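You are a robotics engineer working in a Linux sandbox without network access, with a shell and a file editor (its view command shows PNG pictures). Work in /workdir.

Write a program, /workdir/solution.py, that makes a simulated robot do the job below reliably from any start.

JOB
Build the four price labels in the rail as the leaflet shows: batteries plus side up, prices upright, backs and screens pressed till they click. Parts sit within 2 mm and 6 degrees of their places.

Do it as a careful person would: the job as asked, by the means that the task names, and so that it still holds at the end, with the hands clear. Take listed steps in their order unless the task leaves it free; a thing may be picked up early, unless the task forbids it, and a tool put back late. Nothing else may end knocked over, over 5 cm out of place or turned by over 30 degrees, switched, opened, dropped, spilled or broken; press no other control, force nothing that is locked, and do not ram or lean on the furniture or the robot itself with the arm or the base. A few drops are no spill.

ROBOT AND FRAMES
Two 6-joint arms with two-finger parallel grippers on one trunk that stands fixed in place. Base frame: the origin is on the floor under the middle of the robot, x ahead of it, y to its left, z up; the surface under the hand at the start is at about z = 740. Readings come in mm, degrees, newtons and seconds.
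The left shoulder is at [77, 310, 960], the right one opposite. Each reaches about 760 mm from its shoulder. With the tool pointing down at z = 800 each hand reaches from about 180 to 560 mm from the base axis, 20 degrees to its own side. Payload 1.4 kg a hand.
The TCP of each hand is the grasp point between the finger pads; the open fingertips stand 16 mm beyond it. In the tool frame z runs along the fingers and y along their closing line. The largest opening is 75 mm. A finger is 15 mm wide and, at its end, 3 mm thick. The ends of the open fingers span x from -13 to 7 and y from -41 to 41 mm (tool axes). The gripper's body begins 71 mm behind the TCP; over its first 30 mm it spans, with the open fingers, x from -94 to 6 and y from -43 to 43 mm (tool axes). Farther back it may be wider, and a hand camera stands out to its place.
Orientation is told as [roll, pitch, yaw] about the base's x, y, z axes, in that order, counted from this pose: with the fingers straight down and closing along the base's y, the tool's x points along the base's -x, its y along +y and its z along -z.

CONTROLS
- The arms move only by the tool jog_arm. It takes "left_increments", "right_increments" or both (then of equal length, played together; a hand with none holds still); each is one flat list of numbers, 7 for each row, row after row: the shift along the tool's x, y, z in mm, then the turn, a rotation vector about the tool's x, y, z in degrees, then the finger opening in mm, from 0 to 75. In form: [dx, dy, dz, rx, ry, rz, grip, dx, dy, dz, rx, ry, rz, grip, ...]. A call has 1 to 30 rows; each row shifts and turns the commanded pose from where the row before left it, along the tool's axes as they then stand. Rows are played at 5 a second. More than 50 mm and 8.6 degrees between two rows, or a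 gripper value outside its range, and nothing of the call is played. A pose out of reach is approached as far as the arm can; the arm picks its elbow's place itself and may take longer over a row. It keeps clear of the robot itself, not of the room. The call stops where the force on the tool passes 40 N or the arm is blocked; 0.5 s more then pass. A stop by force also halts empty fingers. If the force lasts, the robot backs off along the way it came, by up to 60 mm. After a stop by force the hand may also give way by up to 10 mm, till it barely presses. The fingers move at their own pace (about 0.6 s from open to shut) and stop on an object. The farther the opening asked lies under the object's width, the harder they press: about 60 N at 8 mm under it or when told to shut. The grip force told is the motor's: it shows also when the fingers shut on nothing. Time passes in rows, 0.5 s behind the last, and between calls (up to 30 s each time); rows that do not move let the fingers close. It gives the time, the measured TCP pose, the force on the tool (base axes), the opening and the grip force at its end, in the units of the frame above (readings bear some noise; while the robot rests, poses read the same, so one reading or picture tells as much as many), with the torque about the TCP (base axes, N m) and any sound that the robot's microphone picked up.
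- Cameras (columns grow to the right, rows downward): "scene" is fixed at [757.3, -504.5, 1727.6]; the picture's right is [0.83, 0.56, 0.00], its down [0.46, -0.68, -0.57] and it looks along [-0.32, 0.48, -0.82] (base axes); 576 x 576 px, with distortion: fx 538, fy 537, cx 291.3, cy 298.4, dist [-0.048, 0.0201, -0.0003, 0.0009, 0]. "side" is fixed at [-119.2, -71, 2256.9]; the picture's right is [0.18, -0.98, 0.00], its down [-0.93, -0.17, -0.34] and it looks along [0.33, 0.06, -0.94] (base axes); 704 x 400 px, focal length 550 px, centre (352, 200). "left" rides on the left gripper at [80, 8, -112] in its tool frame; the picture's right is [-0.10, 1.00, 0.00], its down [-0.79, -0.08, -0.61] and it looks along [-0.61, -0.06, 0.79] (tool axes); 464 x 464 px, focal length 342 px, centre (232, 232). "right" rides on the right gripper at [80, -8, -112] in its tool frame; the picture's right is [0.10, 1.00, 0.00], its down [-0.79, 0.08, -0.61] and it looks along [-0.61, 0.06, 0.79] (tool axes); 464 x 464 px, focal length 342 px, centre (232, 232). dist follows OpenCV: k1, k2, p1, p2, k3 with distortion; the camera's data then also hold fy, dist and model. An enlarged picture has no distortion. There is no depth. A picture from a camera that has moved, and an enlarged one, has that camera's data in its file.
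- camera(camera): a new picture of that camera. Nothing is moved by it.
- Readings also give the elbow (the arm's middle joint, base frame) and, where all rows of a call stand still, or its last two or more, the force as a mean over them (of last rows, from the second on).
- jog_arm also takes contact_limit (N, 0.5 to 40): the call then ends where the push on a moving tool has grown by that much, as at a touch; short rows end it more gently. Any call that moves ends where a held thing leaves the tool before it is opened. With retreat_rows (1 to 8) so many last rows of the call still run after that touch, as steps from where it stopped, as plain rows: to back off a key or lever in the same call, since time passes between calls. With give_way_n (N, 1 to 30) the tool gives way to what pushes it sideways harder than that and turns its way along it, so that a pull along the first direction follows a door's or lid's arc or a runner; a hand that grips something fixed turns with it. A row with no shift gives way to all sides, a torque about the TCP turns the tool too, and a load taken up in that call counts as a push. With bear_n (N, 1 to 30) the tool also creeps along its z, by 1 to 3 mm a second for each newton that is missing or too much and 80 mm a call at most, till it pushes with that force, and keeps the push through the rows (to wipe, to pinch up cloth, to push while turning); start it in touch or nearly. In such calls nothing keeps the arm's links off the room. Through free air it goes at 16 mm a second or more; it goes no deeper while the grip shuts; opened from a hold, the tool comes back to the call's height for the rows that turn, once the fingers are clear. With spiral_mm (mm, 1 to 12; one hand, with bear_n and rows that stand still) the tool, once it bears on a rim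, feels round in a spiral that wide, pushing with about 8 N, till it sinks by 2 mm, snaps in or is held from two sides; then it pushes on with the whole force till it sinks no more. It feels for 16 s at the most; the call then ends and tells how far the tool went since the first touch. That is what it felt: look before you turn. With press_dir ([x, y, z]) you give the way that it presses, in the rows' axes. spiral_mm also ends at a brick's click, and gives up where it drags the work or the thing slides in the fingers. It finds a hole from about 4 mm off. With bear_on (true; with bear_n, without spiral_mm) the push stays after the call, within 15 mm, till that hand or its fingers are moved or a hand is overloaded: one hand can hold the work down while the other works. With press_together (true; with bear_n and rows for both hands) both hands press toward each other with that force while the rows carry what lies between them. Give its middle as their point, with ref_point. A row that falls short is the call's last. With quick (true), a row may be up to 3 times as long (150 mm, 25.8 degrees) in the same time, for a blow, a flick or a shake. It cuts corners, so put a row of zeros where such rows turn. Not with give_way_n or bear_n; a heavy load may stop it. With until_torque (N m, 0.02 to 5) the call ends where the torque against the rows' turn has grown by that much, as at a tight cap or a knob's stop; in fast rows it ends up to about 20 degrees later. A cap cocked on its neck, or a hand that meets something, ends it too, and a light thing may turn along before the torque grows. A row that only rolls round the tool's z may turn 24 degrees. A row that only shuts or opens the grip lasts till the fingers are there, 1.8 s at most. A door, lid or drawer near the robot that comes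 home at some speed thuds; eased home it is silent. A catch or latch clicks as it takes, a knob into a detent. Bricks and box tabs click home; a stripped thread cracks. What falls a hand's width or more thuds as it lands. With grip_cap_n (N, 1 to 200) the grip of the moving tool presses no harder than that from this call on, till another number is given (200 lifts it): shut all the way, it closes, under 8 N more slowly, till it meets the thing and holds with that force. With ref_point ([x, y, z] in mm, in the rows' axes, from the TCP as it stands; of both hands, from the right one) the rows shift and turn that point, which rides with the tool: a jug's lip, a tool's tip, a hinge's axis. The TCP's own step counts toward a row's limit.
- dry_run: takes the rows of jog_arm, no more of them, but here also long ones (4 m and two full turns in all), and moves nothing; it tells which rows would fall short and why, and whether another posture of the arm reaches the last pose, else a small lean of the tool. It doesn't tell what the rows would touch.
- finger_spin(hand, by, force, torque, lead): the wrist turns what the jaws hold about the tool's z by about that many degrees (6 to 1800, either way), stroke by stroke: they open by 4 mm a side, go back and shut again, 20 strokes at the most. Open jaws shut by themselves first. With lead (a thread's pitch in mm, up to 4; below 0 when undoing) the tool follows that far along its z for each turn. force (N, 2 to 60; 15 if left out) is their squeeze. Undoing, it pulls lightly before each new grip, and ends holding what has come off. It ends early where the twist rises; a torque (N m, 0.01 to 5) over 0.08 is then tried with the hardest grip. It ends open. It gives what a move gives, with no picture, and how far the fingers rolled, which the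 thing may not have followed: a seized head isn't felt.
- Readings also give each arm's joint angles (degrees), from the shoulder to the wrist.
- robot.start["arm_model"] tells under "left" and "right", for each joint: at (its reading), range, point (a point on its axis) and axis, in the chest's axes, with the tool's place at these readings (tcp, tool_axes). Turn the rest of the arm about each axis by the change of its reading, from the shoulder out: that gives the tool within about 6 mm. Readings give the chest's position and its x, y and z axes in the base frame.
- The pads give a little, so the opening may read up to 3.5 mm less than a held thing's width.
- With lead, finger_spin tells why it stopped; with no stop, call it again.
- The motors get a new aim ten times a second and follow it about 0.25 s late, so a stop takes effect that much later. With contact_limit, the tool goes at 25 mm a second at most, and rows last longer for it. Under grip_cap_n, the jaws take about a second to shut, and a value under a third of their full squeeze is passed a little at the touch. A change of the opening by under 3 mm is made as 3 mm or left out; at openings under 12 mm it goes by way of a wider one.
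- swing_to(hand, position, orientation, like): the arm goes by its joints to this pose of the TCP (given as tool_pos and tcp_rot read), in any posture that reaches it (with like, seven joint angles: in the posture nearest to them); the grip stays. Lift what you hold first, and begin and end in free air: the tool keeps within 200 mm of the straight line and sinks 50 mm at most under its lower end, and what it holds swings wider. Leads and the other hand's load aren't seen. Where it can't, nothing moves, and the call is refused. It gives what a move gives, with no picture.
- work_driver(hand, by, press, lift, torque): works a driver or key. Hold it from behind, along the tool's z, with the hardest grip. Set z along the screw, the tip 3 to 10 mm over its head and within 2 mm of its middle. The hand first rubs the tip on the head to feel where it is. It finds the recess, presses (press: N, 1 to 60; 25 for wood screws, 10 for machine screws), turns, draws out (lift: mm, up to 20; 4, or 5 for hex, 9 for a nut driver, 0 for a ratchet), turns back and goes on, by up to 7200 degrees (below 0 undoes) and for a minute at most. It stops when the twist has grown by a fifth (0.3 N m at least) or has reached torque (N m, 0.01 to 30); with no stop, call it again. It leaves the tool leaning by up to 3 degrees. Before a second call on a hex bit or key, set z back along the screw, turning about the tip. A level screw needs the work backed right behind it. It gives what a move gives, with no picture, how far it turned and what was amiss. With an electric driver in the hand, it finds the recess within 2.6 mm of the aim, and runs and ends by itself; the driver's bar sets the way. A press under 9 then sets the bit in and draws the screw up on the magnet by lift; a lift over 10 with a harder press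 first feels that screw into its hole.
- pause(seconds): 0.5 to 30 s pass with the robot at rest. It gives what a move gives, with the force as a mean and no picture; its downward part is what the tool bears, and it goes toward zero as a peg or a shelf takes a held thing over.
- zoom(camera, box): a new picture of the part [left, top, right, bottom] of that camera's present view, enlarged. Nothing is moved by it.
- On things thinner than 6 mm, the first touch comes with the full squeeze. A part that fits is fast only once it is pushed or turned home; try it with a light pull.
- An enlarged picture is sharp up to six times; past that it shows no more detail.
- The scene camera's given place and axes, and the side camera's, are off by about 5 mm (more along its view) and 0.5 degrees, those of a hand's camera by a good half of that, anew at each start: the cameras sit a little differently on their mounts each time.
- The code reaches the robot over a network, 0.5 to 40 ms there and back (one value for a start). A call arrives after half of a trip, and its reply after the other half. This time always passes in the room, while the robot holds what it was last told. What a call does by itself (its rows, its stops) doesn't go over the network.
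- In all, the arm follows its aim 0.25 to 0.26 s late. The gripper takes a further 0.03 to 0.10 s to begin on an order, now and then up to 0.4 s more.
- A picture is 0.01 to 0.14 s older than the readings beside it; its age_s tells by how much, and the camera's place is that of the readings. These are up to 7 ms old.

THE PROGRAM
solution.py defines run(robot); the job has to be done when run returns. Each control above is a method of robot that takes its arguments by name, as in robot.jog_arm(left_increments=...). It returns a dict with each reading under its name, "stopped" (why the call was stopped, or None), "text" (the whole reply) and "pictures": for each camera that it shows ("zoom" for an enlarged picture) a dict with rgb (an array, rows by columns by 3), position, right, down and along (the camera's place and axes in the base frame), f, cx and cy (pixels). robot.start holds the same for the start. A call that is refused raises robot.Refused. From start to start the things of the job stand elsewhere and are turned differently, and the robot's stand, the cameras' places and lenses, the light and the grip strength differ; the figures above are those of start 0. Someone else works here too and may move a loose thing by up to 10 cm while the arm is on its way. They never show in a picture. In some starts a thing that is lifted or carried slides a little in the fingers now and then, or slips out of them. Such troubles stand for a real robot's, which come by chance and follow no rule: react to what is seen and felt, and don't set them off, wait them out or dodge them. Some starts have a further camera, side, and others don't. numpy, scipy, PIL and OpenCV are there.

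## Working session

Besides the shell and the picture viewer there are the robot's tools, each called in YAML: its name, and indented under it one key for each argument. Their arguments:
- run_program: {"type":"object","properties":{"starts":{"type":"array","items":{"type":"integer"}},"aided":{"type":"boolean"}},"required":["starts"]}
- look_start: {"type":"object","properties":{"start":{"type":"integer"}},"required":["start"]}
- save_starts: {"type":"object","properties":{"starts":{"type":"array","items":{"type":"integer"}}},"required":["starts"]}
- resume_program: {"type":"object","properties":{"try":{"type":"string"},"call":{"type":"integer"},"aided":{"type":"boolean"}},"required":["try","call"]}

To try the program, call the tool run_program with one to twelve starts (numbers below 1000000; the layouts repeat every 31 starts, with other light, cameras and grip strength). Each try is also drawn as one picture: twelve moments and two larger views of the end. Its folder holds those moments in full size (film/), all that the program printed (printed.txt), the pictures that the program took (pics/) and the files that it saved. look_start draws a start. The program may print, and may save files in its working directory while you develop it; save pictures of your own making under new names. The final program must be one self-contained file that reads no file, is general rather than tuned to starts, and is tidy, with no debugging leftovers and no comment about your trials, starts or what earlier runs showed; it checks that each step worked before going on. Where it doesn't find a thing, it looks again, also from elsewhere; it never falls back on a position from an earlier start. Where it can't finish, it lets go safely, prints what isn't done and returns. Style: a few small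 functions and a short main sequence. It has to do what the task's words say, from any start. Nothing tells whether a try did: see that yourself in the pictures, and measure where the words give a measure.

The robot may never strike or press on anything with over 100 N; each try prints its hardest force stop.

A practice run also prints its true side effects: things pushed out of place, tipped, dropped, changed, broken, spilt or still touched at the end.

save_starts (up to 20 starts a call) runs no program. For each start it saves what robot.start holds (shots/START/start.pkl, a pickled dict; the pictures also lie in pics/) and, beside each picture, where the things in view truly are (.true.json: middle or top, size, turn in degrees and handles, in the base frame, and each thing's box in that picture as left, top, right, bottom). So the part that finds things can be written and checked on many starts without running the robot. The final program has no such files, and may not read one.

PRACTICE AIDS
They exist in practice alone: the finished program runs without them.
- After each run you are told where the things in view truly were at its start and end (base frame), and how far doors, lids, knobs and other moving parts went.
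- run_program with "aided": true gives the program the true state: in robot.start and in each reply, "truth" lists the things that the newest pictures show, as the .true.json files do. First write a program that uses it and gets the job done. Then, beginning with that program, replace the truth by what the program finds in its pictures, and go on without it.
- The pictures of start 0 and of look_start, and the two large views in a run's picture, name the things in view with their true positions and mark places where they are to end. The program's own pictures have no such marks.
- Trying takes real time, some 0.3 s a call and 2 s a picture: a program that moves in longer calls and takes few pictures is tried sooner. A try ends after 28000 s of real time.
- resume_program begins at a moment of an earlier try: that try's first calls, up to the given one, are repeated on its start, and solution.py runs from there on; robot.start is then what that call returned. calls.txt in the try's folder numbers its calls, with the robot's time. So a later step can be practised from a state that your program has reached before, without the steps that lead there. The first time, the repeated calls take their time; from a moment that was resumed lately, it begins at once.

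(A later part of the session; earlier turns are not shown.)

View /workdir/tmp/m.png

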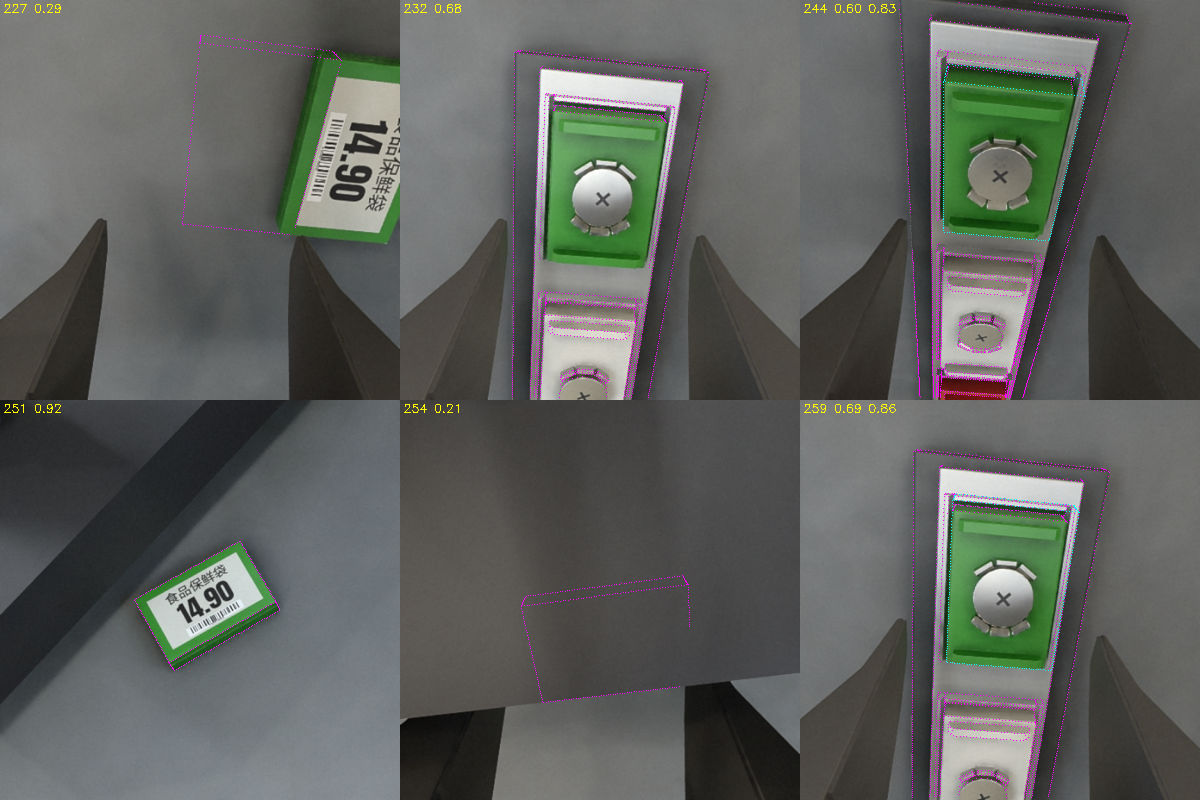

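```bash
cd /workdir && cat build.sh && wc -l src/*.py && cat src/a_geometry.py src/b_shapes.py
```

```text
#!/bin/bash
# joins the sections into dev/main.py
cd /workdir; cat src/*.py > dev/main.py
   80 src/a_geometry.py
  126 src/b_shapes.py
  186 src/ca_vision.py
  109 src/cc_spot.py
  245 src/d_arm.py
  497 src/f_job.py
 1243 total
"""Build the four price labels in the rail: first the backs, then the batteries, then the screens."""
from functools import lru_cache
from itertools import product

import cv2
import numpy as np
from scipy.spatial import ConvexHull
from scipy.spatial.transform import Rotation


class Mishap(Exception):
    """A step did not come out as it should; the things named have to be looked for again."""

    def __init__(self, message, *lost):
        super().__init__(message)
        self.lost = lost


# ---------------------------------------------------------------- poses (4 x 4 matrices, mm)

def pose(axes=np.eye(3), place=(0, 0, 0)):
    T = np.eye(4)
    T[:3, :3], T[:3, 3] = axes, place
    return T


def shift(x=0, y=0, z=0):
    return pose(place=(x, y, z))


def turn(axis, degrees):
    i, j = {"x": (1, 2), "y": (2, 0), "z": (0, 1)}[axis]
    T, angle = np.eye(4), np.radians(degrees)
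    T[i, i] = T[j, j] = np.cos(angle)
    T[j, i], T[i, j] = np.sin(angle), -np.sin(angle)
    return T


def inv(T):
    return pose(T[:3, :3].T, -T[:3, :3].T @ T[:3, 3])


def apply(T, points):
    return points @ T[:3, :3].T + T[:3, 3]


def twist(v):
    """The pose of a shift and a rotation vector in degrees."""
    return pose(Rotation.from_rotvec(v[3:], degrees=True).as_matrix(), v[:3])


def untwist(T):
    return np.r_[T[:3, 3], Rotation.from_matrix(T[:3, :3]).as_rotvec(degrees=True)]


def heading(v):
    return np.degrees(np.arctan2(v[1], v[0]))


def unit(v):
    return v / np.linalg.norm(v, axis=-1, keepdims=True)


def grid(*axes):
    return np.array(list(product(*axes)), float)


def span(size):
    return -size / 2, size / 2


def box(length, width, low, high):
    return grid(span(length), span(width), (low, high))


def cylinder(radius, low, high, x=0):
    return np.array([(x + radius * np.cos(a), radius * np.sin(a), z)
                     for a in np.radians(range(0, 360, 12)) for z in (low, high)])


# ---------------------------------------------------------------- models of the things

class Shape:
    """Convex solids, each given as (corners, edge radius), with sample points along their edges."""

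    def __init__(self, solids, step=1.5):
        self.solids, self.corners = solids, np.vstack([corners for corners, _ in solids])
        self.planes, rows = [], []
        for index, (corners, radius) in enumerate(solids):
            hull = ConvexHull(corners)
            normals = hull.equations[:, :3]
            self.planes.append(np.unique(hull.equations.round(6), axis=0))
            for (face, corner), other in np.ndenumerate(hull.neighbors):
                one, two = normals[face], normals[other]
                if other > face and one @ two < 0.94:
                    a, b = corners[np.delete(hull.simplices[face], corner)]
                    count = max(1, int(np.linalg.norm(b - a) / step))
                    core = a - radius * (one + two) / (1 + one @ two)
                    rows += [np.r_[core + (b - a) * (k + 0.5) / count, unit(b - a), one, two, radius, index]
                             for k in range(count)]
        self.points, self.tangents, self.one, self.two, self.radius, self.solid = np.hsplit(
            np.array(rows), (3, 6, 9, 12, 13))

    def joined(self, other, place):
        return Shape(self.solids + [(apply(place, corners), radius) for corners, radius in other.solids])

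    def distance(self, points):
        return np.min([(points @ p[:, :3].T + p[:, 3]).max(1) for p in self.planes], 0)

    def hides(self, points, eye, margin, owner=-1):
        """Which of the points lie behind a solid, grown by the margin, other than their own."""
        hidden = np.zeros(len(points), bool)
        for index, planes in enumerate(self.planes):
            rate = (eye - points) @ planes[:, :3].T + 1e-9
            cross = (margin - points @ planes[:, :3].T - planes[:, 3]) / rate
            enter, leave = np.where(rate < 0, cross, 0).max(1), np.where(rate > 0, cross, 1).min(1)
            hidden |= (enter.clip(0, None) < leave.clip(None, 1)) & (owner != index)
        return hidden

    def outline(self, eye):
        """Where the edges show from this eye, and which of them face it."""
        ray, middle = unit(eye - self.points), unit(self.one + self.two)
        one, two = (ray * self.one).sum(1), (ray * self.two).sum(1)
        rim = unit(np.cross(self.tangents, ray))
        rim *= np.sign((rim * middle).sum(1, keepdims=True))
        return self.points + self.radius * np.where((one * two < 0)[:, None], rim, middle), np.maximum(one, two) > 0.02


TABLE = 740
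LABELS = {"green": (64, -150), "white": (88, -46), "red": (52, 52), "yellow": (76, 144)}  # length, place in the rail
POSTS = (-90, -30, 30, 90)  # along the battery board
POST_TOP = 16.8
TOP = {"back": 15, "battery": 5, "screen": 12}  # height of a part's upper face
WIDTH = {"back": 44, "battery": 24.5, "screen": 44}
SEAT = {"back": 16, "battery": 31, "screen": 31}  # height of its underside in the finished label
RIM = {"back": 6, "battery": 5, "screen": 6}  # height of the guides round its seat


def rail_shape():
    solids = [(box(400, 80, 0, 10), 2), (box(391.2, 57.8, 8, 16), 1.3)]
    wall = [(0.4, 16), (0.4, 20), (2.3, 22), (3.9, 22), (3.9, 16)]
    for (length, at), side in product(LABELS.values(), (1, -1)):
        solids.append((np.array([(at + x, side * (22 + d), z) for x in span(length + 8) for d, z in wall]), 0))
        solids.append((np.array([(at + side * (length / 2 + d), y, z) for y in span(45) for d, z in wall]), 0))
    return Shape(solids, 2)


def back_shape(length):
    rib = apply(shift(length / 2 - 4.9), np.r_[box(4, 38.2, 15, 19), box(4, 34.5, 19, 21)])
    clip = np.array([(x, y, z) for y in span(7.8) for x, z in ((12.55, 18), (14, 20), (15.5, 20), (15.5, 18))])
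    return Shape([(box(length + 0.1, 44.3, 0.3, 15), 1.5)] + [(apply(turn("z", a), rib), 0) for a in (0, 180)]
                 + [(apply(turn("z", a), clip), 0) for a in (-36, 0, 36, 144, 180, 216)])


def screen_shape(length):
    return Shape([(box(length, 44, 0, 12), 0.8)], 1)


def battery_shape():
    return Shape([(cylinder(12.3, 0.2, 4.9), 0.6)])


def board_shape():
    return Shape([(box(250, 36.3, 0, 7), 1.2)] + [(cylinder(8.5, 7, POST_TOP + 0.3, x), 0) for x in POSTS], 2)


def leaflet_shape():
    return Shape([(np.r_[box(420, 193, 0, 1), grid(span(420), [55], [262])], 0)], 5)


def fingers(gap, sections):
    """The corners of both fingers from sections of (z, least x, thickness)."""
    one = np.vstack([grid((x, 6.4), (gap / 2, gap / 2 + thickness), [z]) for z, x, thickness in sections])
    return [(one, 0), (one * (1, -1, 1), 0)]


FINGER = [(15.6, -4.7, 2.8), (-2, -20.2, 5.9), (-50, -55, 34)]


@lru_cache(None)
def hand_shape(gap):
    body, camera = grid((-90, 6), (-68, 68), (-96, -66)), grid((74, 102), (-16, 16), (-134, -106))
    return Shape(fingers(gap, FINGER[:2]) + fingers(gap, FINGER[1:]) + [(body, 0), (camera, 0)], 12)


class Thing:
    """Something on the table; its pose is that of the middle of its underside."""

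    def __init__(self, kind, shape, colour=None):
        self.kind, self.shape, self.colour = kind, shape, colour
        self.put(None)

    def put(self, place, base=None):
        """Note its pose, None if that is not known, and the thing that it lies on, None for the table."""
        self.base, self.place = base, inv(base.pose) @ place if base else place

    @property
    def pose(self):
        if self.base is None:
            return self.place
        return None if self.base.pose is None else self.base.pose @ self.place

    def __str__(self):
        return f"{self.colour} label's {self.kind}" if self.kind in TOP else self.kind
```

```bash
cd /workdir && cat src/ca_vision.py src/cc_spot.py
```

```text
# ---------------------------------------------------------------- fitting models to pictures

ACROSS = np.array([[0, 1], [-1, 0]])  # turns a direction in a picture by a right angle


def bell(x, width):
    return np.exp(-0.5 * (x / width) ** 2)


def clarity(contrast):
    return contrast ** 2 / (contrast ** 2 + 0.03 ** 2)


def nudged(place, pivot, change):
    return place @ shift(*pivot) @ twist(change) @ shift(*-pivot)


def sample(image, pixels):
    pixels = pixels.astype(np.float32)
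    return cv2.remap(image, pixels[..., 0], pixels[..., 1], cv2.INTER_LINEAR, borderMode=cv2.BORDER_REPLICATE)


def camera_pose(picture):
    axes = Rotation.from_matrix(np.c_[picture["right"], picture["down"], picture["along"]])
    return pose(axes.as_matrix(), picture["position"])


class View:
    """A picture with its camera's pose and what stands in its way, as (shape, pose, margin)."""

    def __init__(self, picture, camera, blockers):
        self.rgb, self.focal, self.camera, self.blockers = picture["rgb"], picture["f"], camera, blockers
        self.centre = np.array([picture["cx"], picture["cy"]]) - 0.5
        self.soft = cv2.GaussianBlur(np.sqrt(self.rgb.astype(np.float32) / 255), (0, 0), 0.8)

    def pixels(self, points):
        seen = apply(inv(self.camera), points)
        return seen[..., :2] / np.maximum(seen[..., 2:], 1) * self.focal + self.centre

    def colours(self, points):
        return sample(self.rgb, self.pixels(points).reshape(len(points), -1, 2)).reshape(points.shape).astype(float)

    def window(self, points):
        """The square part of the picture round these points."""
        pixels, size = self.pixels(points), np.array(self.rgb.shape[1::-1])
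        side = np.clip(np.ptp(pixels, axis=0).max(), size.max() / 6, size.min())
        corner = np.clip((pixels.min(0) + pixels.max(0) - side) / 2, 0, size - side)
        return [int(value) for value in (*corner, *(corner + side))]

    def scale(self, point):
        return self.focal / np.linalg.norm(point - self.camera[:3, 3])

    def shows(self, points, but=None):
        pixels = self.pixels(points)
        shown = ((pixels > 2) & (pixels < np.array(self.rgb.shape[1::-1]) - 3)).all(-1)
        for shape, place, margin in self.blockers:
            if shape is not but:
                local = inv(place)
                shown[shown] = ~shape.hides(apply(local, points[shown]), apply(local, self.camera[:3, 3]), margin)
        return shown

    def edges(self, shape, place):
        """The visible edge points of a shape and their directions, in its own frame."""
        eye = apply(inv(place), self.camera[:3, 3])
        points, shown = shape.outline(eye)
        shown[shown] = self.shows(apply(place, points[shown]), shape)
        shown[shown] = ~shape.hides(points[shown], eye, -0.15, shape.solid[shown, 0])
        return points[shown], shape.tangents[shown]

    def project(self, place, points, tangents):
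        """The pixels of edge points, their directions and their shares of the edges' length in the picture."""
        pixels = self.pixels(apply(place, points))
        along = self.pixels(apply(place, points + 0.1 * tangents)) - pixels + 1e-9
        lengths = np.linalg.norm(along, axis=1)
        return pixels, unit(along), lengths / lengths.sum()

    def spaced_edges(self, shape, place):
        """As edges, but 250 of them that lie evenly spaced in the picture."""
        points, tangents = self.edges(shape, place)
        if len(points) < 12:
            return points[:0], tangents[:0]
        chosen = np.searchsorted(self.project(place, points, tangents)[2].cumsum(), np.linspace(0.002, 0.998, 250))
        return points[chosen], tangents[chosen]

    def crossings(self, pixels, along, reach):
        """Step by step on a line across each pixel: how far off the edge there lies, and its contrast."""
        steps, across = np.arange(-reach - 2, reach + 3), along @ ACROSS
        profile = sum(sample(self.soft, (pixels + k * along)[:, None] + steps[:, None] * across[:, None])
                      for k in (-3, -1.5, 0, 1.5, 3)) / 5
        slope = np.linalg.norm(profile[:, 2:] - profile[:, :-2], axis=2)
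        a, b, c = slope[:, :-2], slope[:, 1:-1], slope[:, 2:]
        peak = (b >= a) * (b > c)
        return steps[2:-2] + peak * 0.5 * (a - c) / np.minimum(a - 2 * b + c, -1e-6), peak * b

    def slopes(self, place, pivot, points, along):
        """By how many pixels the edges move sideways for each mm along and each degree about the pivot's axes."""
        moved = self.pixels(np.array([apply(nudged(place, pivot, e), points) for e in np.eye(7, 6) * 1e-3]))
        return ((moved[:6] - moved[6]) * (along @ ACROSS)).sum(2) / 1e-3


def refine(view, shape, guess, doubt, reaches=(3, 2, 1.4, 1, 0.7, 0.5, 0.5)):
    """Pull a shape's edges onto the picture's; gives its pose and the share of the edges that match."""
    prior, change, place, pivot = np.diag(1 / np.square(doubt)), np.zeros(6), guess, None
    for number, reach in enumerate(reaches):
        if number % 2 == 0:
            points, tangents = view.edges(shape, place)
        if len(points) < 12:
            return guess, 0
        pivot = points.mean(0) if pivot is None else pivot
        reach = max(1.3, reach * view.scale(apply(guess, pivot)))
        pixels, along, share = view.project(place, points, tangents)
        offsets, contrast = view.crossings(pixels, along, int(2 * reach) + 1)
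        nearest = np.arange(len(points)), (contrast / (contrast + 0.04) * bell(offsets, reach)).argmax(1)
        offset, weight = offsets[nearest], clarity(contrast[nearest]) * share * len(share)
        slopes, step = view.slopes(place, pivot, points, along), np.zeros(6)
        for _ in range(4):
            trust = weight / (1 + ((offset - step @ slopes) / (0.6 * reach)) ** 2) ** 2 / (1.5 * reach) ** 2
            step = np.linalg.solve(slopes * trust @ slopes.T + prior, slopes @ (trust * offset) - prior @ change)
        change += step
        place = nudged(guess, pivot, change)
    return place, np.mean(weight * bell(offset - step @ slopes, 0.6 * reach))


def search(view, shape, guess, reach, turns, step, keep=5):
    """The likeliest poses of a shape when it is slid in its own plane and turned by each of the turns."""
    points, tangents = view.spaced_edges(shape, guess)
    if len(points) == 0:
        return []
    pivot = shift(*points.mean(0))
    gx, gy = cv2.Sobel(view.soft, -1, 1, 0) / 4, cv2.Sobel(view.soft, -1, 0, 1) / 4
    grain = np.stack([(gy * gy - gx * gx).sum(2), -2 * (gx * gy).sum(2)], -1)
    grain /= (gx * gx + gy * gy).sum(2, keepdims=True) + 0.04 ** 2
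    grain = cv2.GaussianBlur(grain, (0, 0), max(0.7, 0.6 * step * view.scale((guess @ pivot)[:3, 3])))
    steps = np.arange(-reach, reach + step / 2, step)
    slides, found = grid(steps, steps, [0]), []
    for turned in turns:
        place = guess @ pivot @ turned @ inv(pivot)
        dx, dy = view.project(place, points, tangents)[1].T
        pixels = view.pixels(apply(place, points) + (slides @ place[:3, :3].T)[:, None])
        score = (sample(grain, pixels) * np.c_[dx * dx - dy * dy, 2 * dx * dy]).sum((1, 2)).reshape(len(steps), -1)
        peaks = np.flatnonzero(score == cv2.dilate(score, np.ones((3, 3))))
        found += [(score.flat[k], place @ shift(*slides[k])) for k in peaks]
    return [place for _, place in sorted(found, key=lambda item: -item[0])[:keep]]


def yaws(most, step=2.5):
    return [turn("z", a) for a in np.arange(-most, most + step / 2, step)]


LOOSE = (8, 8, 8, 4, 4, 4)  # doubts about a pose: mm along and degrees about its axes
FLAT = (10, 10, 3, 0.1, 0.1, 4)


def fit(view, shape, guess, reach=0, turns=(np.eye(4),), doubt=LOOSE, step=1.2):
    starts = search(view, shape, guess, reach, turns, step) if reach else [guess]
    return best([(guess, 0)] + [refine(view, shape, start, doubt) for start in starts])


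def best(fits):
    return max(fits, key=lambda result: result[1])


def refit(view, shape, place, doubt, reach=60):
    """Fit once more from hundreds of poses round about, in case a first fit has caught neighbouring edges."""
    points, tangents = view.spaced_edges(shape, place)
    if len(points) == 0:
        return place, 0
    pivot, rows, prior = points.mean(0), np.arange(len(points)), np.diag(1 / np.square(doubt))
    pixels, along, _ = view.project(place, points, tangents)
    (offsets, contrast), slopes = view.crossings(pixels, along, reach), view.slopes(place, pivot, points, along)
    spread = np.linalg.inv(slopes @ slopes.T / len(points) / (6 * view.scale(apply(place, pivot))) ** 2 + 2 * prior)
    changes = np.random.default_rng(0).multivariate_normal(np.zeros(6), spread, 300)
    for blur in (8, 6, 4, 3, 2, 1.5, 1):
        pulls = clarity(contrast)[:, None] * bell(offsets[:, None] - np.arange(-reach, reach + 1)[:, None], blur)
        strongest, strength = pulls.argmax(2), pulls.max(2) / blur ** 2
        for _ in range(3):
            at = rows, np.rint(changes @ slopes).clip(-reach, reach).astype(int) + reach
            weighted, aims = strength[at][:, None] * slopes, offsets[rows, strongest[at]]
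            changes = np.linalg.solve(weighted @ slopes.T + prior, weighted @ aims[..., None])[..., 0]
    distinct = []
    for change in changes[np.argsort(-strength[at].sum(1))]:
        if len(distinct) < 5 and all(np.std((change - other) @ slopes) > 1 for other in distinct):
            distinct.append(change)
    return best(refine(view, shape, nudged(place, pivot, change), doubt, (1, 0.7, 0.5, 0.5)) for change in distinct)


# ---------------------------------------------------------------- recognising things

PAINTS = {"green": (-0.65, 0.8), "red": (1, 0.17), "yellow": (0.19, 1.2), "wood": (0.16, 0.26)}  # log of r/g and g/b
PLUS = 0.15  # the least darkness of a battery's plus sign
CELL = 3
FIELD = np.dstack(np.meshgrid(range(150, 850, CELL), range(-640, 660, CELL), [TABLE + 10])).astype(float)


def patches(view):
    """The patches of each paint on the table, as (paint, pose, length, width)."""
    shown = view.shows(FIELD)
    if not shown.any():
        return []
    logs = np.log(view.colours(FIELD) + 6)
    logs = (logs - np.median(logs[shown], 0)) * shown[..., None]
    tint, light = -np.diff(logs), np.clip(128 + 60 * logs.mean(2), 0, 255).astype(np.uint8)
    strength, found = np.linalg.norm(tint, axis=2), []
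    masks = {name: (tint @ unit(np.array(paint)) > 0.975 * strength) & (strength > (0.18 if name == "wood" else 0.25))
             for name, paint in PAINTS.items()}
    masks["white"] = (light > cv2.medianBlur(light, 51) + 15.0) & (strength < 0.12)
    for name, mask in masks.items():
        mask = cv2.morphologyEx(mask.astype(np.uint8), cv2.MORPH_CLOSE, np.ones((3, 3)))
        for contour in cv2.findContours(mask, cv2.RETR_EXTERNAL, cv2.CHAIN_APPROX_SIMPLE)[0]:
            middle, (a, b), angle = cv2.minAreaRect(FIELD[contour[:, 0, 1], contour[:, 0, 0], :2].astype(np.float32))
            found.append((name, shift(*middle, TABLE) @ turn("z", angle + 90 * (a < b)), max(a, b), min(a, b)))
    return found


def could_be(thing, paint, length, width):
    """Whether a patch has the paint and about the size of a thing."""
    if thing.kind == "battery":
        return paint == "white" and 12 < width and length < 42
    if thing.kind == "board":
        return paint == "wood" and 150 < length < 300 and 20 < width < 80
    if thing.kind in TOP:
        return paint == thing.colour and 40 < length < 130 and 30 < width < 100
    return thing.kind == "rail" and paint is None


def sweep(view, shape, x, headings):
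    """The best fit of a large thing anywhere in front of the robot."""
    return best(fit(view, shape, shift(x, 0, TABLE) @ turn("z", a), 190, yaws(15, 3), FLAT, 5) for a in headings)


def rim_paint(view, part, place):
    """The colour of a back's or screen's upper face along its long sides."""
    points = grid(np.linspace(-0.3, 0.3, 15) * LABELS[part.colour][0], span(38.5), [TOP[part.kind]])
    tint = -np.diff(np.log(np.median(view.colours(apply(place, points)), 0) + 6))
    return min(LABELS, key=lambda name: np.linalg.norm(tint - np.array(PAINTS.get(name, (0, 0))) / 2))


def lettering(view, place):
    """How dark a screen's price is on its paper, and how much more the print looks upright than upside down."""
    rows = np.arange(-16, 16.1, 0.5)
    grey = view.colours(apply(place, grid(range(-11, 12), rows, [TOP["screen"]]))).mean(1).reshape(-1, len(rows))
    ink = 1 - grey.mean(0) / np.percentile(grey, 90)
    lines = sum(1.0 * (low <= rows) * (rows <= high) for low, high in ((-14.5, -10.5), (-7.5, 5.5), (7.5, 15)))
    return ink[np.abs(rows) < 5].mean(), ink @ (lines - lines[::-1]) / np.abs(lines - lines[::-1]).sum()


def plus_sign(view, place):
    """How much darker a battery's upper face is near its middle than round it."""
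    points = grid(np.arange(-9, 9, 0.3), np.arange(-9, 9, 0.3), [TOP["battery"]])
    grey, radius = view.colours(apply(place, points)).sum(1), np.hypot(*points[:, :2].T)
    return 1 - np.percentile(grey[radius < 4], 10) / np.median(grey[(6 < radius) & (radius < 9)])


def face(view, part, place):
    """The fine pattern on a part's upper face, as a unit vector."""
    x, y = (np.arange(-half, half, 0.4) for half in 0.7 * part.shape.corners.max(0)[:2])
    grey = view.colours(apply(place, grid(x, y, [TOP[part.kind]]))).sum(1).reshape(len(x), -1)
    return unit((cv2.GaussianBlur(grey, (0, 0), 1) - cv2.GaussianBlur(grey, (0, 0), 4)).ravel())


def recognise(view, thing, guess, doubt):
    """The pose of a thing near a guess, face up and the right way round; None if it is not there."""
    if thing.kind == "rail":
        fits = [fit(view, thing.shape, guess @ turn("z", a), 15, yaws(2.5), doubt, 2) for a in (0, 180)]
        (_, other), (place, match) = sorted(fits, key=lambda result: result[1])
        return place if match > max(0.42, other + 0.05) else None
    if thing.kind == "board":
        place, match = fit(view, thing.shape, guess, 30, yaws(5), doubt, 2)
        return place @ turn("z", 180 * (place[1, 0] > 0)) if match > 0.5 else None
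    if thing.kind == "battery":
        place, match = fit(view, thing.shape, guess, 16, doubt=doubt)
        return place if match > 0.55 and plus_sign(view, place) > PLUS else None
    place, match = fit(view, thing.shape, guess, 16, yaws(90, 5), doubt, 2)
    dark, upright = lettering(view, place)
    face_up = dark > 0.28 and abs(upright) > 0.06 if thing.kind == "screen" else dark < 0.28
    if match > 0.55 and face_up and rim_paint(view, thing, place) == thing.colour:
        return place @ turn("z", 180 * (thing.kind == "screen" and upright < 0))
    return None


class Camera:
    """A camera that stands apart from the hands."""
    doubt = FLAT

    def __init__(self, robot, name):
        self.robot, self.name = robot, name

    def look(self, things=(), window=None):
        """A view through the camera, or through a window of its picture."""
        reply = self.robot.zoom(camera=self.name, box=window) if window else self.robot.camera(camera=self.name)
        picture, = reply["pictures"].values()
        blockers = [(thing.shape, thing.pose, 0.5) for thing in things if thing.pose is not None]
        return View(picture, camera_pose(picture), blockers)
```

```bash
cd /workdir && cat src/d_arm.py
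```

```text
# ---------------------------------------------------------------- the arms

DOWN = turn("y", 180)  # the tool pointing down
SHOULDERS = {"left": (60, 300, 960), "right": (60, -300, 960)}
# The joints: base, shoulder, elbow, wrist pitch, wrist roll and spin, each with its place and axis.
LINKS = [((0, 0, 0), "z"), ((20, 0, 0), "y"), ((0, 0, 264), "y"), ((-60, 0, 245), "y"), ((0, 0, 74), "x"), ((0, 0, 0), "z")]
FLANGE = shift(44, 0, 166.3)
LIMITS = np.array([(-120, -80, 40, -82, -82, -110), (120, 110, 165, 82, 82, 110)])
WRIST = grid((-105, -35, 33), (-32, 32), (-32, 32, 70))[[0, 1, 3, 4, *range(6, 18)]]  # in the frame of the roll joint
# What an arm has to keep clear of: the robot's deck, both shoulders and the other hand at its home.
ROBOT = {hand: Shape([(grid((-200, 163), (-430, 430), (TABLE, 875)), 0),
                      *((grid((0, 125), (y - 40, y + 40), (TABLE, 1070)), 0) for y in (300, -300)),
                      (grid((110, 365), (-side * 245, -side * 420), (945, 1300)), 0)], 500)
         for hand, side in (("left", 1), ("right", -1))}
STIFFNESS = np.array([24.4, 24.4, 24.4, 3.05, 3.05, 3.05])  # N mm of work for each degree, per degree of lead
FRICTION = np.array([0.3, 1.3, 0.7, 0.9, 0.65, 0.8])  # degrees by which a turning joint trails its aim
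RISE = 20  # how far over a pose an approach to it begins
SIDESTEP = np.array([0.6, 0, 0.7, -0.7, 1.3, -1.3])  # keeps every joint turning during an approach


def frames(hand, joints):
    chain = [shift(*SHOULDERS[hand])]
    for (place, axis), angle in zip(LINKS, joints):
        chain.append(chain[-1] @ shift(*place) @ turn(axis, angle))
    return chain[1:] + [chain[-1] @ FLANGE]


def forward(hand, joints):
    return frames(hand, joints)[-1]


def inverse(hand, tool):
    wrist = (tool @ inv(FLANGE))[:3, 3] - SHOULDERS[hand]
    base = heading(wrist)
    pitch, roll, spin = Rotation.from_matrix((turn("z", -base) @ tool)[:3, :3]).as_euler("YXZ", degrees=True)
    out, up = np.hypot(*wrist[:2]) - 20 - 74 * np.sin(np.radians(pitch)), wrist[2] - 74 * np.cos(np.radians(pitch))
    upper, fore = 264, np.hypot(60, 245)
    bend = np.arccos(np.clip((out ** 2 + up ** 2 - upper ** 2 - fore ** 2) / (2 * upper * fore), -1, 1))
    shoulder = heading((up, out)) - heading((upper + fore * np.cos(bend), fore * np.sin(bend)))
    elbow = np.degrees(bend) + heading((245, 60))
    return np.array([base, shoulder, elbow, pitch % 360 - shoulder - elbow, roll, spin])


def jacobian(hand, joints, point):
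    """The motion of a point on the tool (mm and degrees) for a degree of each joint."""
    axes = [(T[:3, "xyz".index(axis)], T[:3, 3]) for T, (_, axis) in zip(frames(hand, joints), LINKS)]
    return np.array([np.r_[np.radians(np.cross(axis, point - origin)), axis] for axis, origin in axes]).T


def hull(hand, tool, gap):
    """Points all over the hand and the wrist."""
    return np.r_[apply(tool, hand_shape(round(gap)).points), apply(frames(hand, inverse(hand, tool))[4], WRIST)]


def error_spread(hand):
    """The covariance of an arm's errors: the joints' offsets, and a shift that undoes them straight ahead of it."""
    ahead = shift(400, SHOULDERS[hand][1], 800) @ DOWN
    causes = np.diag([0.7, 0.7, 0.7, 4, 2, 4, 6, 6, 4])
    causes[6:, :6] = -jacobian(hand, inverse(hand, ahead), ahead[:3, 3])[:3] @ causes[:6, :6]
    return causes @ causes.T


class Arm(Camera):
    """One arm with its camera, driven in joint angles so that the joints' friction and give can be made up for."""
    doubt = (10, 10, 20, 4, 4, 4)

    def __init__(self, robot, hand):
        super().__init__(robot, hand)
        self.hand, self.gap, self.clicks = hand, 75, 0
        self.held, self.face = None, None  # the pose of the part in the fingers, and how it looked there
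        self.error, self.sightings = np.zeros(9), []  # what the joints' and the tool's readings lack, and the evidence
        self.trail = np.zeros(6)  # how far the aim leads the joints
        self.sag = np.zeros(6)  # the part of that lead which is not friction
        self.note(robot.start)
        self.aim, self.goal, self.adrift, self.fault = self.read, self.joints, True, None
        self.mount = inv(self.read) @ camera_pose(robot.start["pictures"][hand])

    def note(self, reply):
        self.reply, self.opening = reply, reply[self.hand + "_finger_gap"]
        axes = Rotation.from_euler("xyz", reply[self.hand + "_tcp_rot"], degrees=True).as_matrix()
        self.read = pose(axes, reply[self.hand + "_tool_pos"]) @ DOWN
        self.joints = inverse(self.hand, self.read)
        sounds = reply.get("text", "").partition("heard:")[2]
        self.clicks += sounds.count("snap") - sounds.count("pop")

    def tool_at(self, joints):
        return shift(*self.error[6:]) @ forward(self.hand, joints + self.error[:6])

    def joints_for(self, tool):
        return inverse(self.hand, shift(*-self.error[6:]) @ tool) - self.error[:6]

    @property
    def pose(self):
        return self.tool_at(self.joints)

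    def leeway(self, tool):
        """By how many degrees the joints stay within their limits, or by how many mm the hand stays off the robot."""
        joints = self.joints_for(tool)
        spare = min((joints - LIMITS[0]).min(), (LIMITS[1] - joints).min())
        if spare < -10:
            return spare
        return min(spare, ROBOT[self.hand].distance(hull(self.hand, forward(self.hand, joints), 60)).min())

    def swing(self, tool):
        """Let the robot find its own way to a pose, after which the aim is known."""
        joints = self.joints_for(tool)
        aim, sign = forward(self.hand, joints), np.sign(SHOULDERS[self.hand][1])
        like = [-sign * joints[0], joints[1], 0, joints[2], joints[3], 90 - sign * joints[4], -sign * joints[5]]
        angles = Rotation.from_matrix((aim @ DOWN)[:3, :3]).as_euler("xyz", degrees=True)
        try:
            self.note(self.robot.swing_to(hand=self.hand, position=aim[:3, 3].tolist(), orientation=angles.tolist(),
                                          like=[float(a) for a in like]))
        except self.robot.Refused:
            return self.move(tool)
        self.adrift = bool(self.reply["stopped"])
        self.aim, self.goal = (self.read, self.joints) if self.adrift else (aim, joints)

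    def jog(self, rows, **options):
        try:
            self.note(self.robot.jog_arm(**{self.hand + "_increments": rows}, **options))
            self.fault = self.reply["stopped"] or "out of reach" in self.reply["text"] and "fell short"
        except self.robot.Refused as refusal:
            self.fault = f"would not move: {refusal}"
        if self.fault or options:
            self.aim, self.goal, self.adrift = self.read, self.joints, True

    def play(self, aims):
        """Send the joints' aims as rows."""
        rows = []
        for joints in aims:
            target = forward(self.hand, joints)
            way = untwist(inv(self.aim) @ target)
            count = int(max(np.linalg.norm(way[:3]) / 48, np.linalg.norm(way[3:]) / 8.3)) + 1
            for left in range(count, 0, -1):
                step = untwist(inv(self.aim) @ target) / left
                self.aim = self.aim @ twist(step)
                rows += [*step.tolist(), float(self.gap)]
        for first in range(0, len(rows), 210):
            self.jog(rows[first:first + 210])
            if self.fault:
                raise Mishap(f"the {self.hand} arm {self.fault}")

    def lead(self, path):
        """The aims that make the joints follow a path against their friction."""
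        aims = []
        for joints in path:
            way, self.goal = joints - self.goal, joints
            friction = FRICTION + [0, (joints[1] - 42) / 45, 0, 0, 0, 0]  # the shoulder's grows with its load
            self.trail = np.where(np.abs(way) > 0.05, np.sign(way) * friction + self.sag, self.trail)
            aims.append(joints + self.trail)
        return aims

    def line(self, start, end, step):
        """Joint angles along the TCP's straight way between two poses, eased in and out."""
        first, last = self.joints_for(start), self.joints_for(end)
        way = (end - start)[:3, 3]
        count = int(max(np.linalg.norm(way) / step, np.abs(last - first).max() / 7)) + 2
        shares = np.cumsum([1] + [2] * (count - 2) + [1]) / (2 * count - 2)
        return [self.joints_for(pose(self.tool_at(first + share * (last - first))[:3, :3], start[:3, 3] + share * way))
                for share in shares]

    def move(self, tool, step=20, force=0):
        """Go straight to a pose, bearing down with so many newtons on the way."""
        self.play([aim + self.give(force) for aim in self.lead(self.line(self.tool_at(self.goal), tool, step))])

    def approach(self, tool):
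        """Come down onto a pose, always the same way, so that what is missed once is made up for next time."""
        start, end = self.joints_for(shift(z=RISE) @ tool), self.joints_for(tool)
        start += SIDESTEP * (-1 if start[2] < end[2] else 1) ** np.array([0, 0, 1, 1, 0, 0])
        self.goal = self.joints
        self.play(self.lead(self.line(self.pose, self.tool_at(start), 20) + list(np.linspace(start, end, 6))))
        miss = 0.7 * (end - self.joints).clip(-1.5, 1.5)
        self.sag, self.trail = (self.sag + miss).clip(-3, 3), self.trail + miss

    def give(self, force):
        """By how much the joints' aim has to lead them for a downward push of so many newtons."""
        return -force * jacobian(self.hand, self.joints, self.read[:3, 3])[2] / STIFFNESS

    def push(self, stages):
        """Go on through stages of (pose, downward force in N)."""
        self.play([self.joints_for(tool) + self.trail + self.give(force) for tool, force in stages])
        self.goal = self.joints_for(stages[-1][0])

    def press(self, tool, most, clicks):
        """Press ever harder at this pose until so many clicks are heard, then ease off."""
        clicks += self.clicks
        for force in range(16, most + 1, 6):
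            if self.clicks < clicks:
                self.push([(tool, force - 3), (tool, force), (tool, force)])
        self.push([(tool, 8), (tool, 0)])

    def feel(self, force):
        """Press straight down, feeling round in a spiral for as long as the held part stands on a rim."""
        self.jog([0, 0, 0, 0, 0, 0, self.gap], bear_n=force, spiral_mm=4, press_dir=(-self.pose[2, :3]).tolist())
        if not self.fault:
            self.aim = forward(self.hand, self.joints + self.give(10))

    def relax(self):
        """Stop pushing, so that the hand stays where it is when the fingers open."""
        self.goal, self.trail = self.joints, self.trail / 2
        self.play([self.goal + self.trail])

    def grip(self, gap):
        self.gap = gap
        self.jog([0, 0, 0, 0, 0, 0, float(gap)] * 3)

    def level(self, seen, expected, doubt):
        """Estimate the arm's errors anew, now that a thing has been seen at one pose and expected at another."""
        before = self.pose
        slopes = np.c_[jacobian(self.hand, self.joints + self.error[:6], seen[:3, 3] - self.error[6:]), np.eye(6, 3)]
        miss = np.r_[(expected - seen)[:3, 3], untwist(expected @ inv(seen))[3:]]
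        self.sightings.append(np.c_[slopes, miss + slopes @ self.error] / np.array(doubt)[:, None])
        rows, misses = np.hsplit(np.vstack(self.sightings), [9])
        weight = fresh = np.repeat(0.1 + 0.7 ** np.arange(len(self.sightings))[::-1], 6)[:, None]
        for _ in range(8):
            error = np.linalg.solve(rows.T @ (weight * rows) + np.linalg.inv(error_spread(self.hand)),
                                    rows.T @ (weight * misses))
            weight = fresh / (1 + ((misses - rows @ error) / 2) ** 2)
        self.error = error[:, 0]
        return self.pose @ inv(before)

    def look(self, things=(), window=None):
        view = super().look(things, window)
        view.camera = self.pose @ self.mount
        view.blockers.append((Shape(hand_shape(round(self.opening)).solids[:5], 500), self.pose, 1.5))
        return view

    def calibrate(self):
        """Find where the camera truly sits from the fingertips in its pictures, at three openings."""
        shots, ray = [], np.array([0, 0, 10]) - self.mount[:3, 3]
        for gap in (20, 42, 62):
            self.grip(gap)
            view = self.look(window=[100, 80, 364, 344])
            view.camera = self.mount
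            view.blockers = [(Shape(fingers(self.opening, [(-1.5, -20, 6), (-3, -20, 6)]), 50), np.eye(4), 1)]
            shots.append((view, Shape(fingers(self.opening, FINGER[:2]), 0.5)))
        places = [fit(*shot, shift(*depth * ray), 10, doubt=(8, 8, 8, 0.4, 0.2, 0.4), step=0.8)[0]
                  for shot in shots for depth in (-0.06, -0.03, 0, 0.03, 0.06)]
        place, match = best((place, np.mean([refine(*shot, place, [0.01] * 6, [0.5])[1] for shot in shots]))
                            for place in places)
        if match > 0.3:
            self.mount = inv(place) @ self.mount
        return match
```

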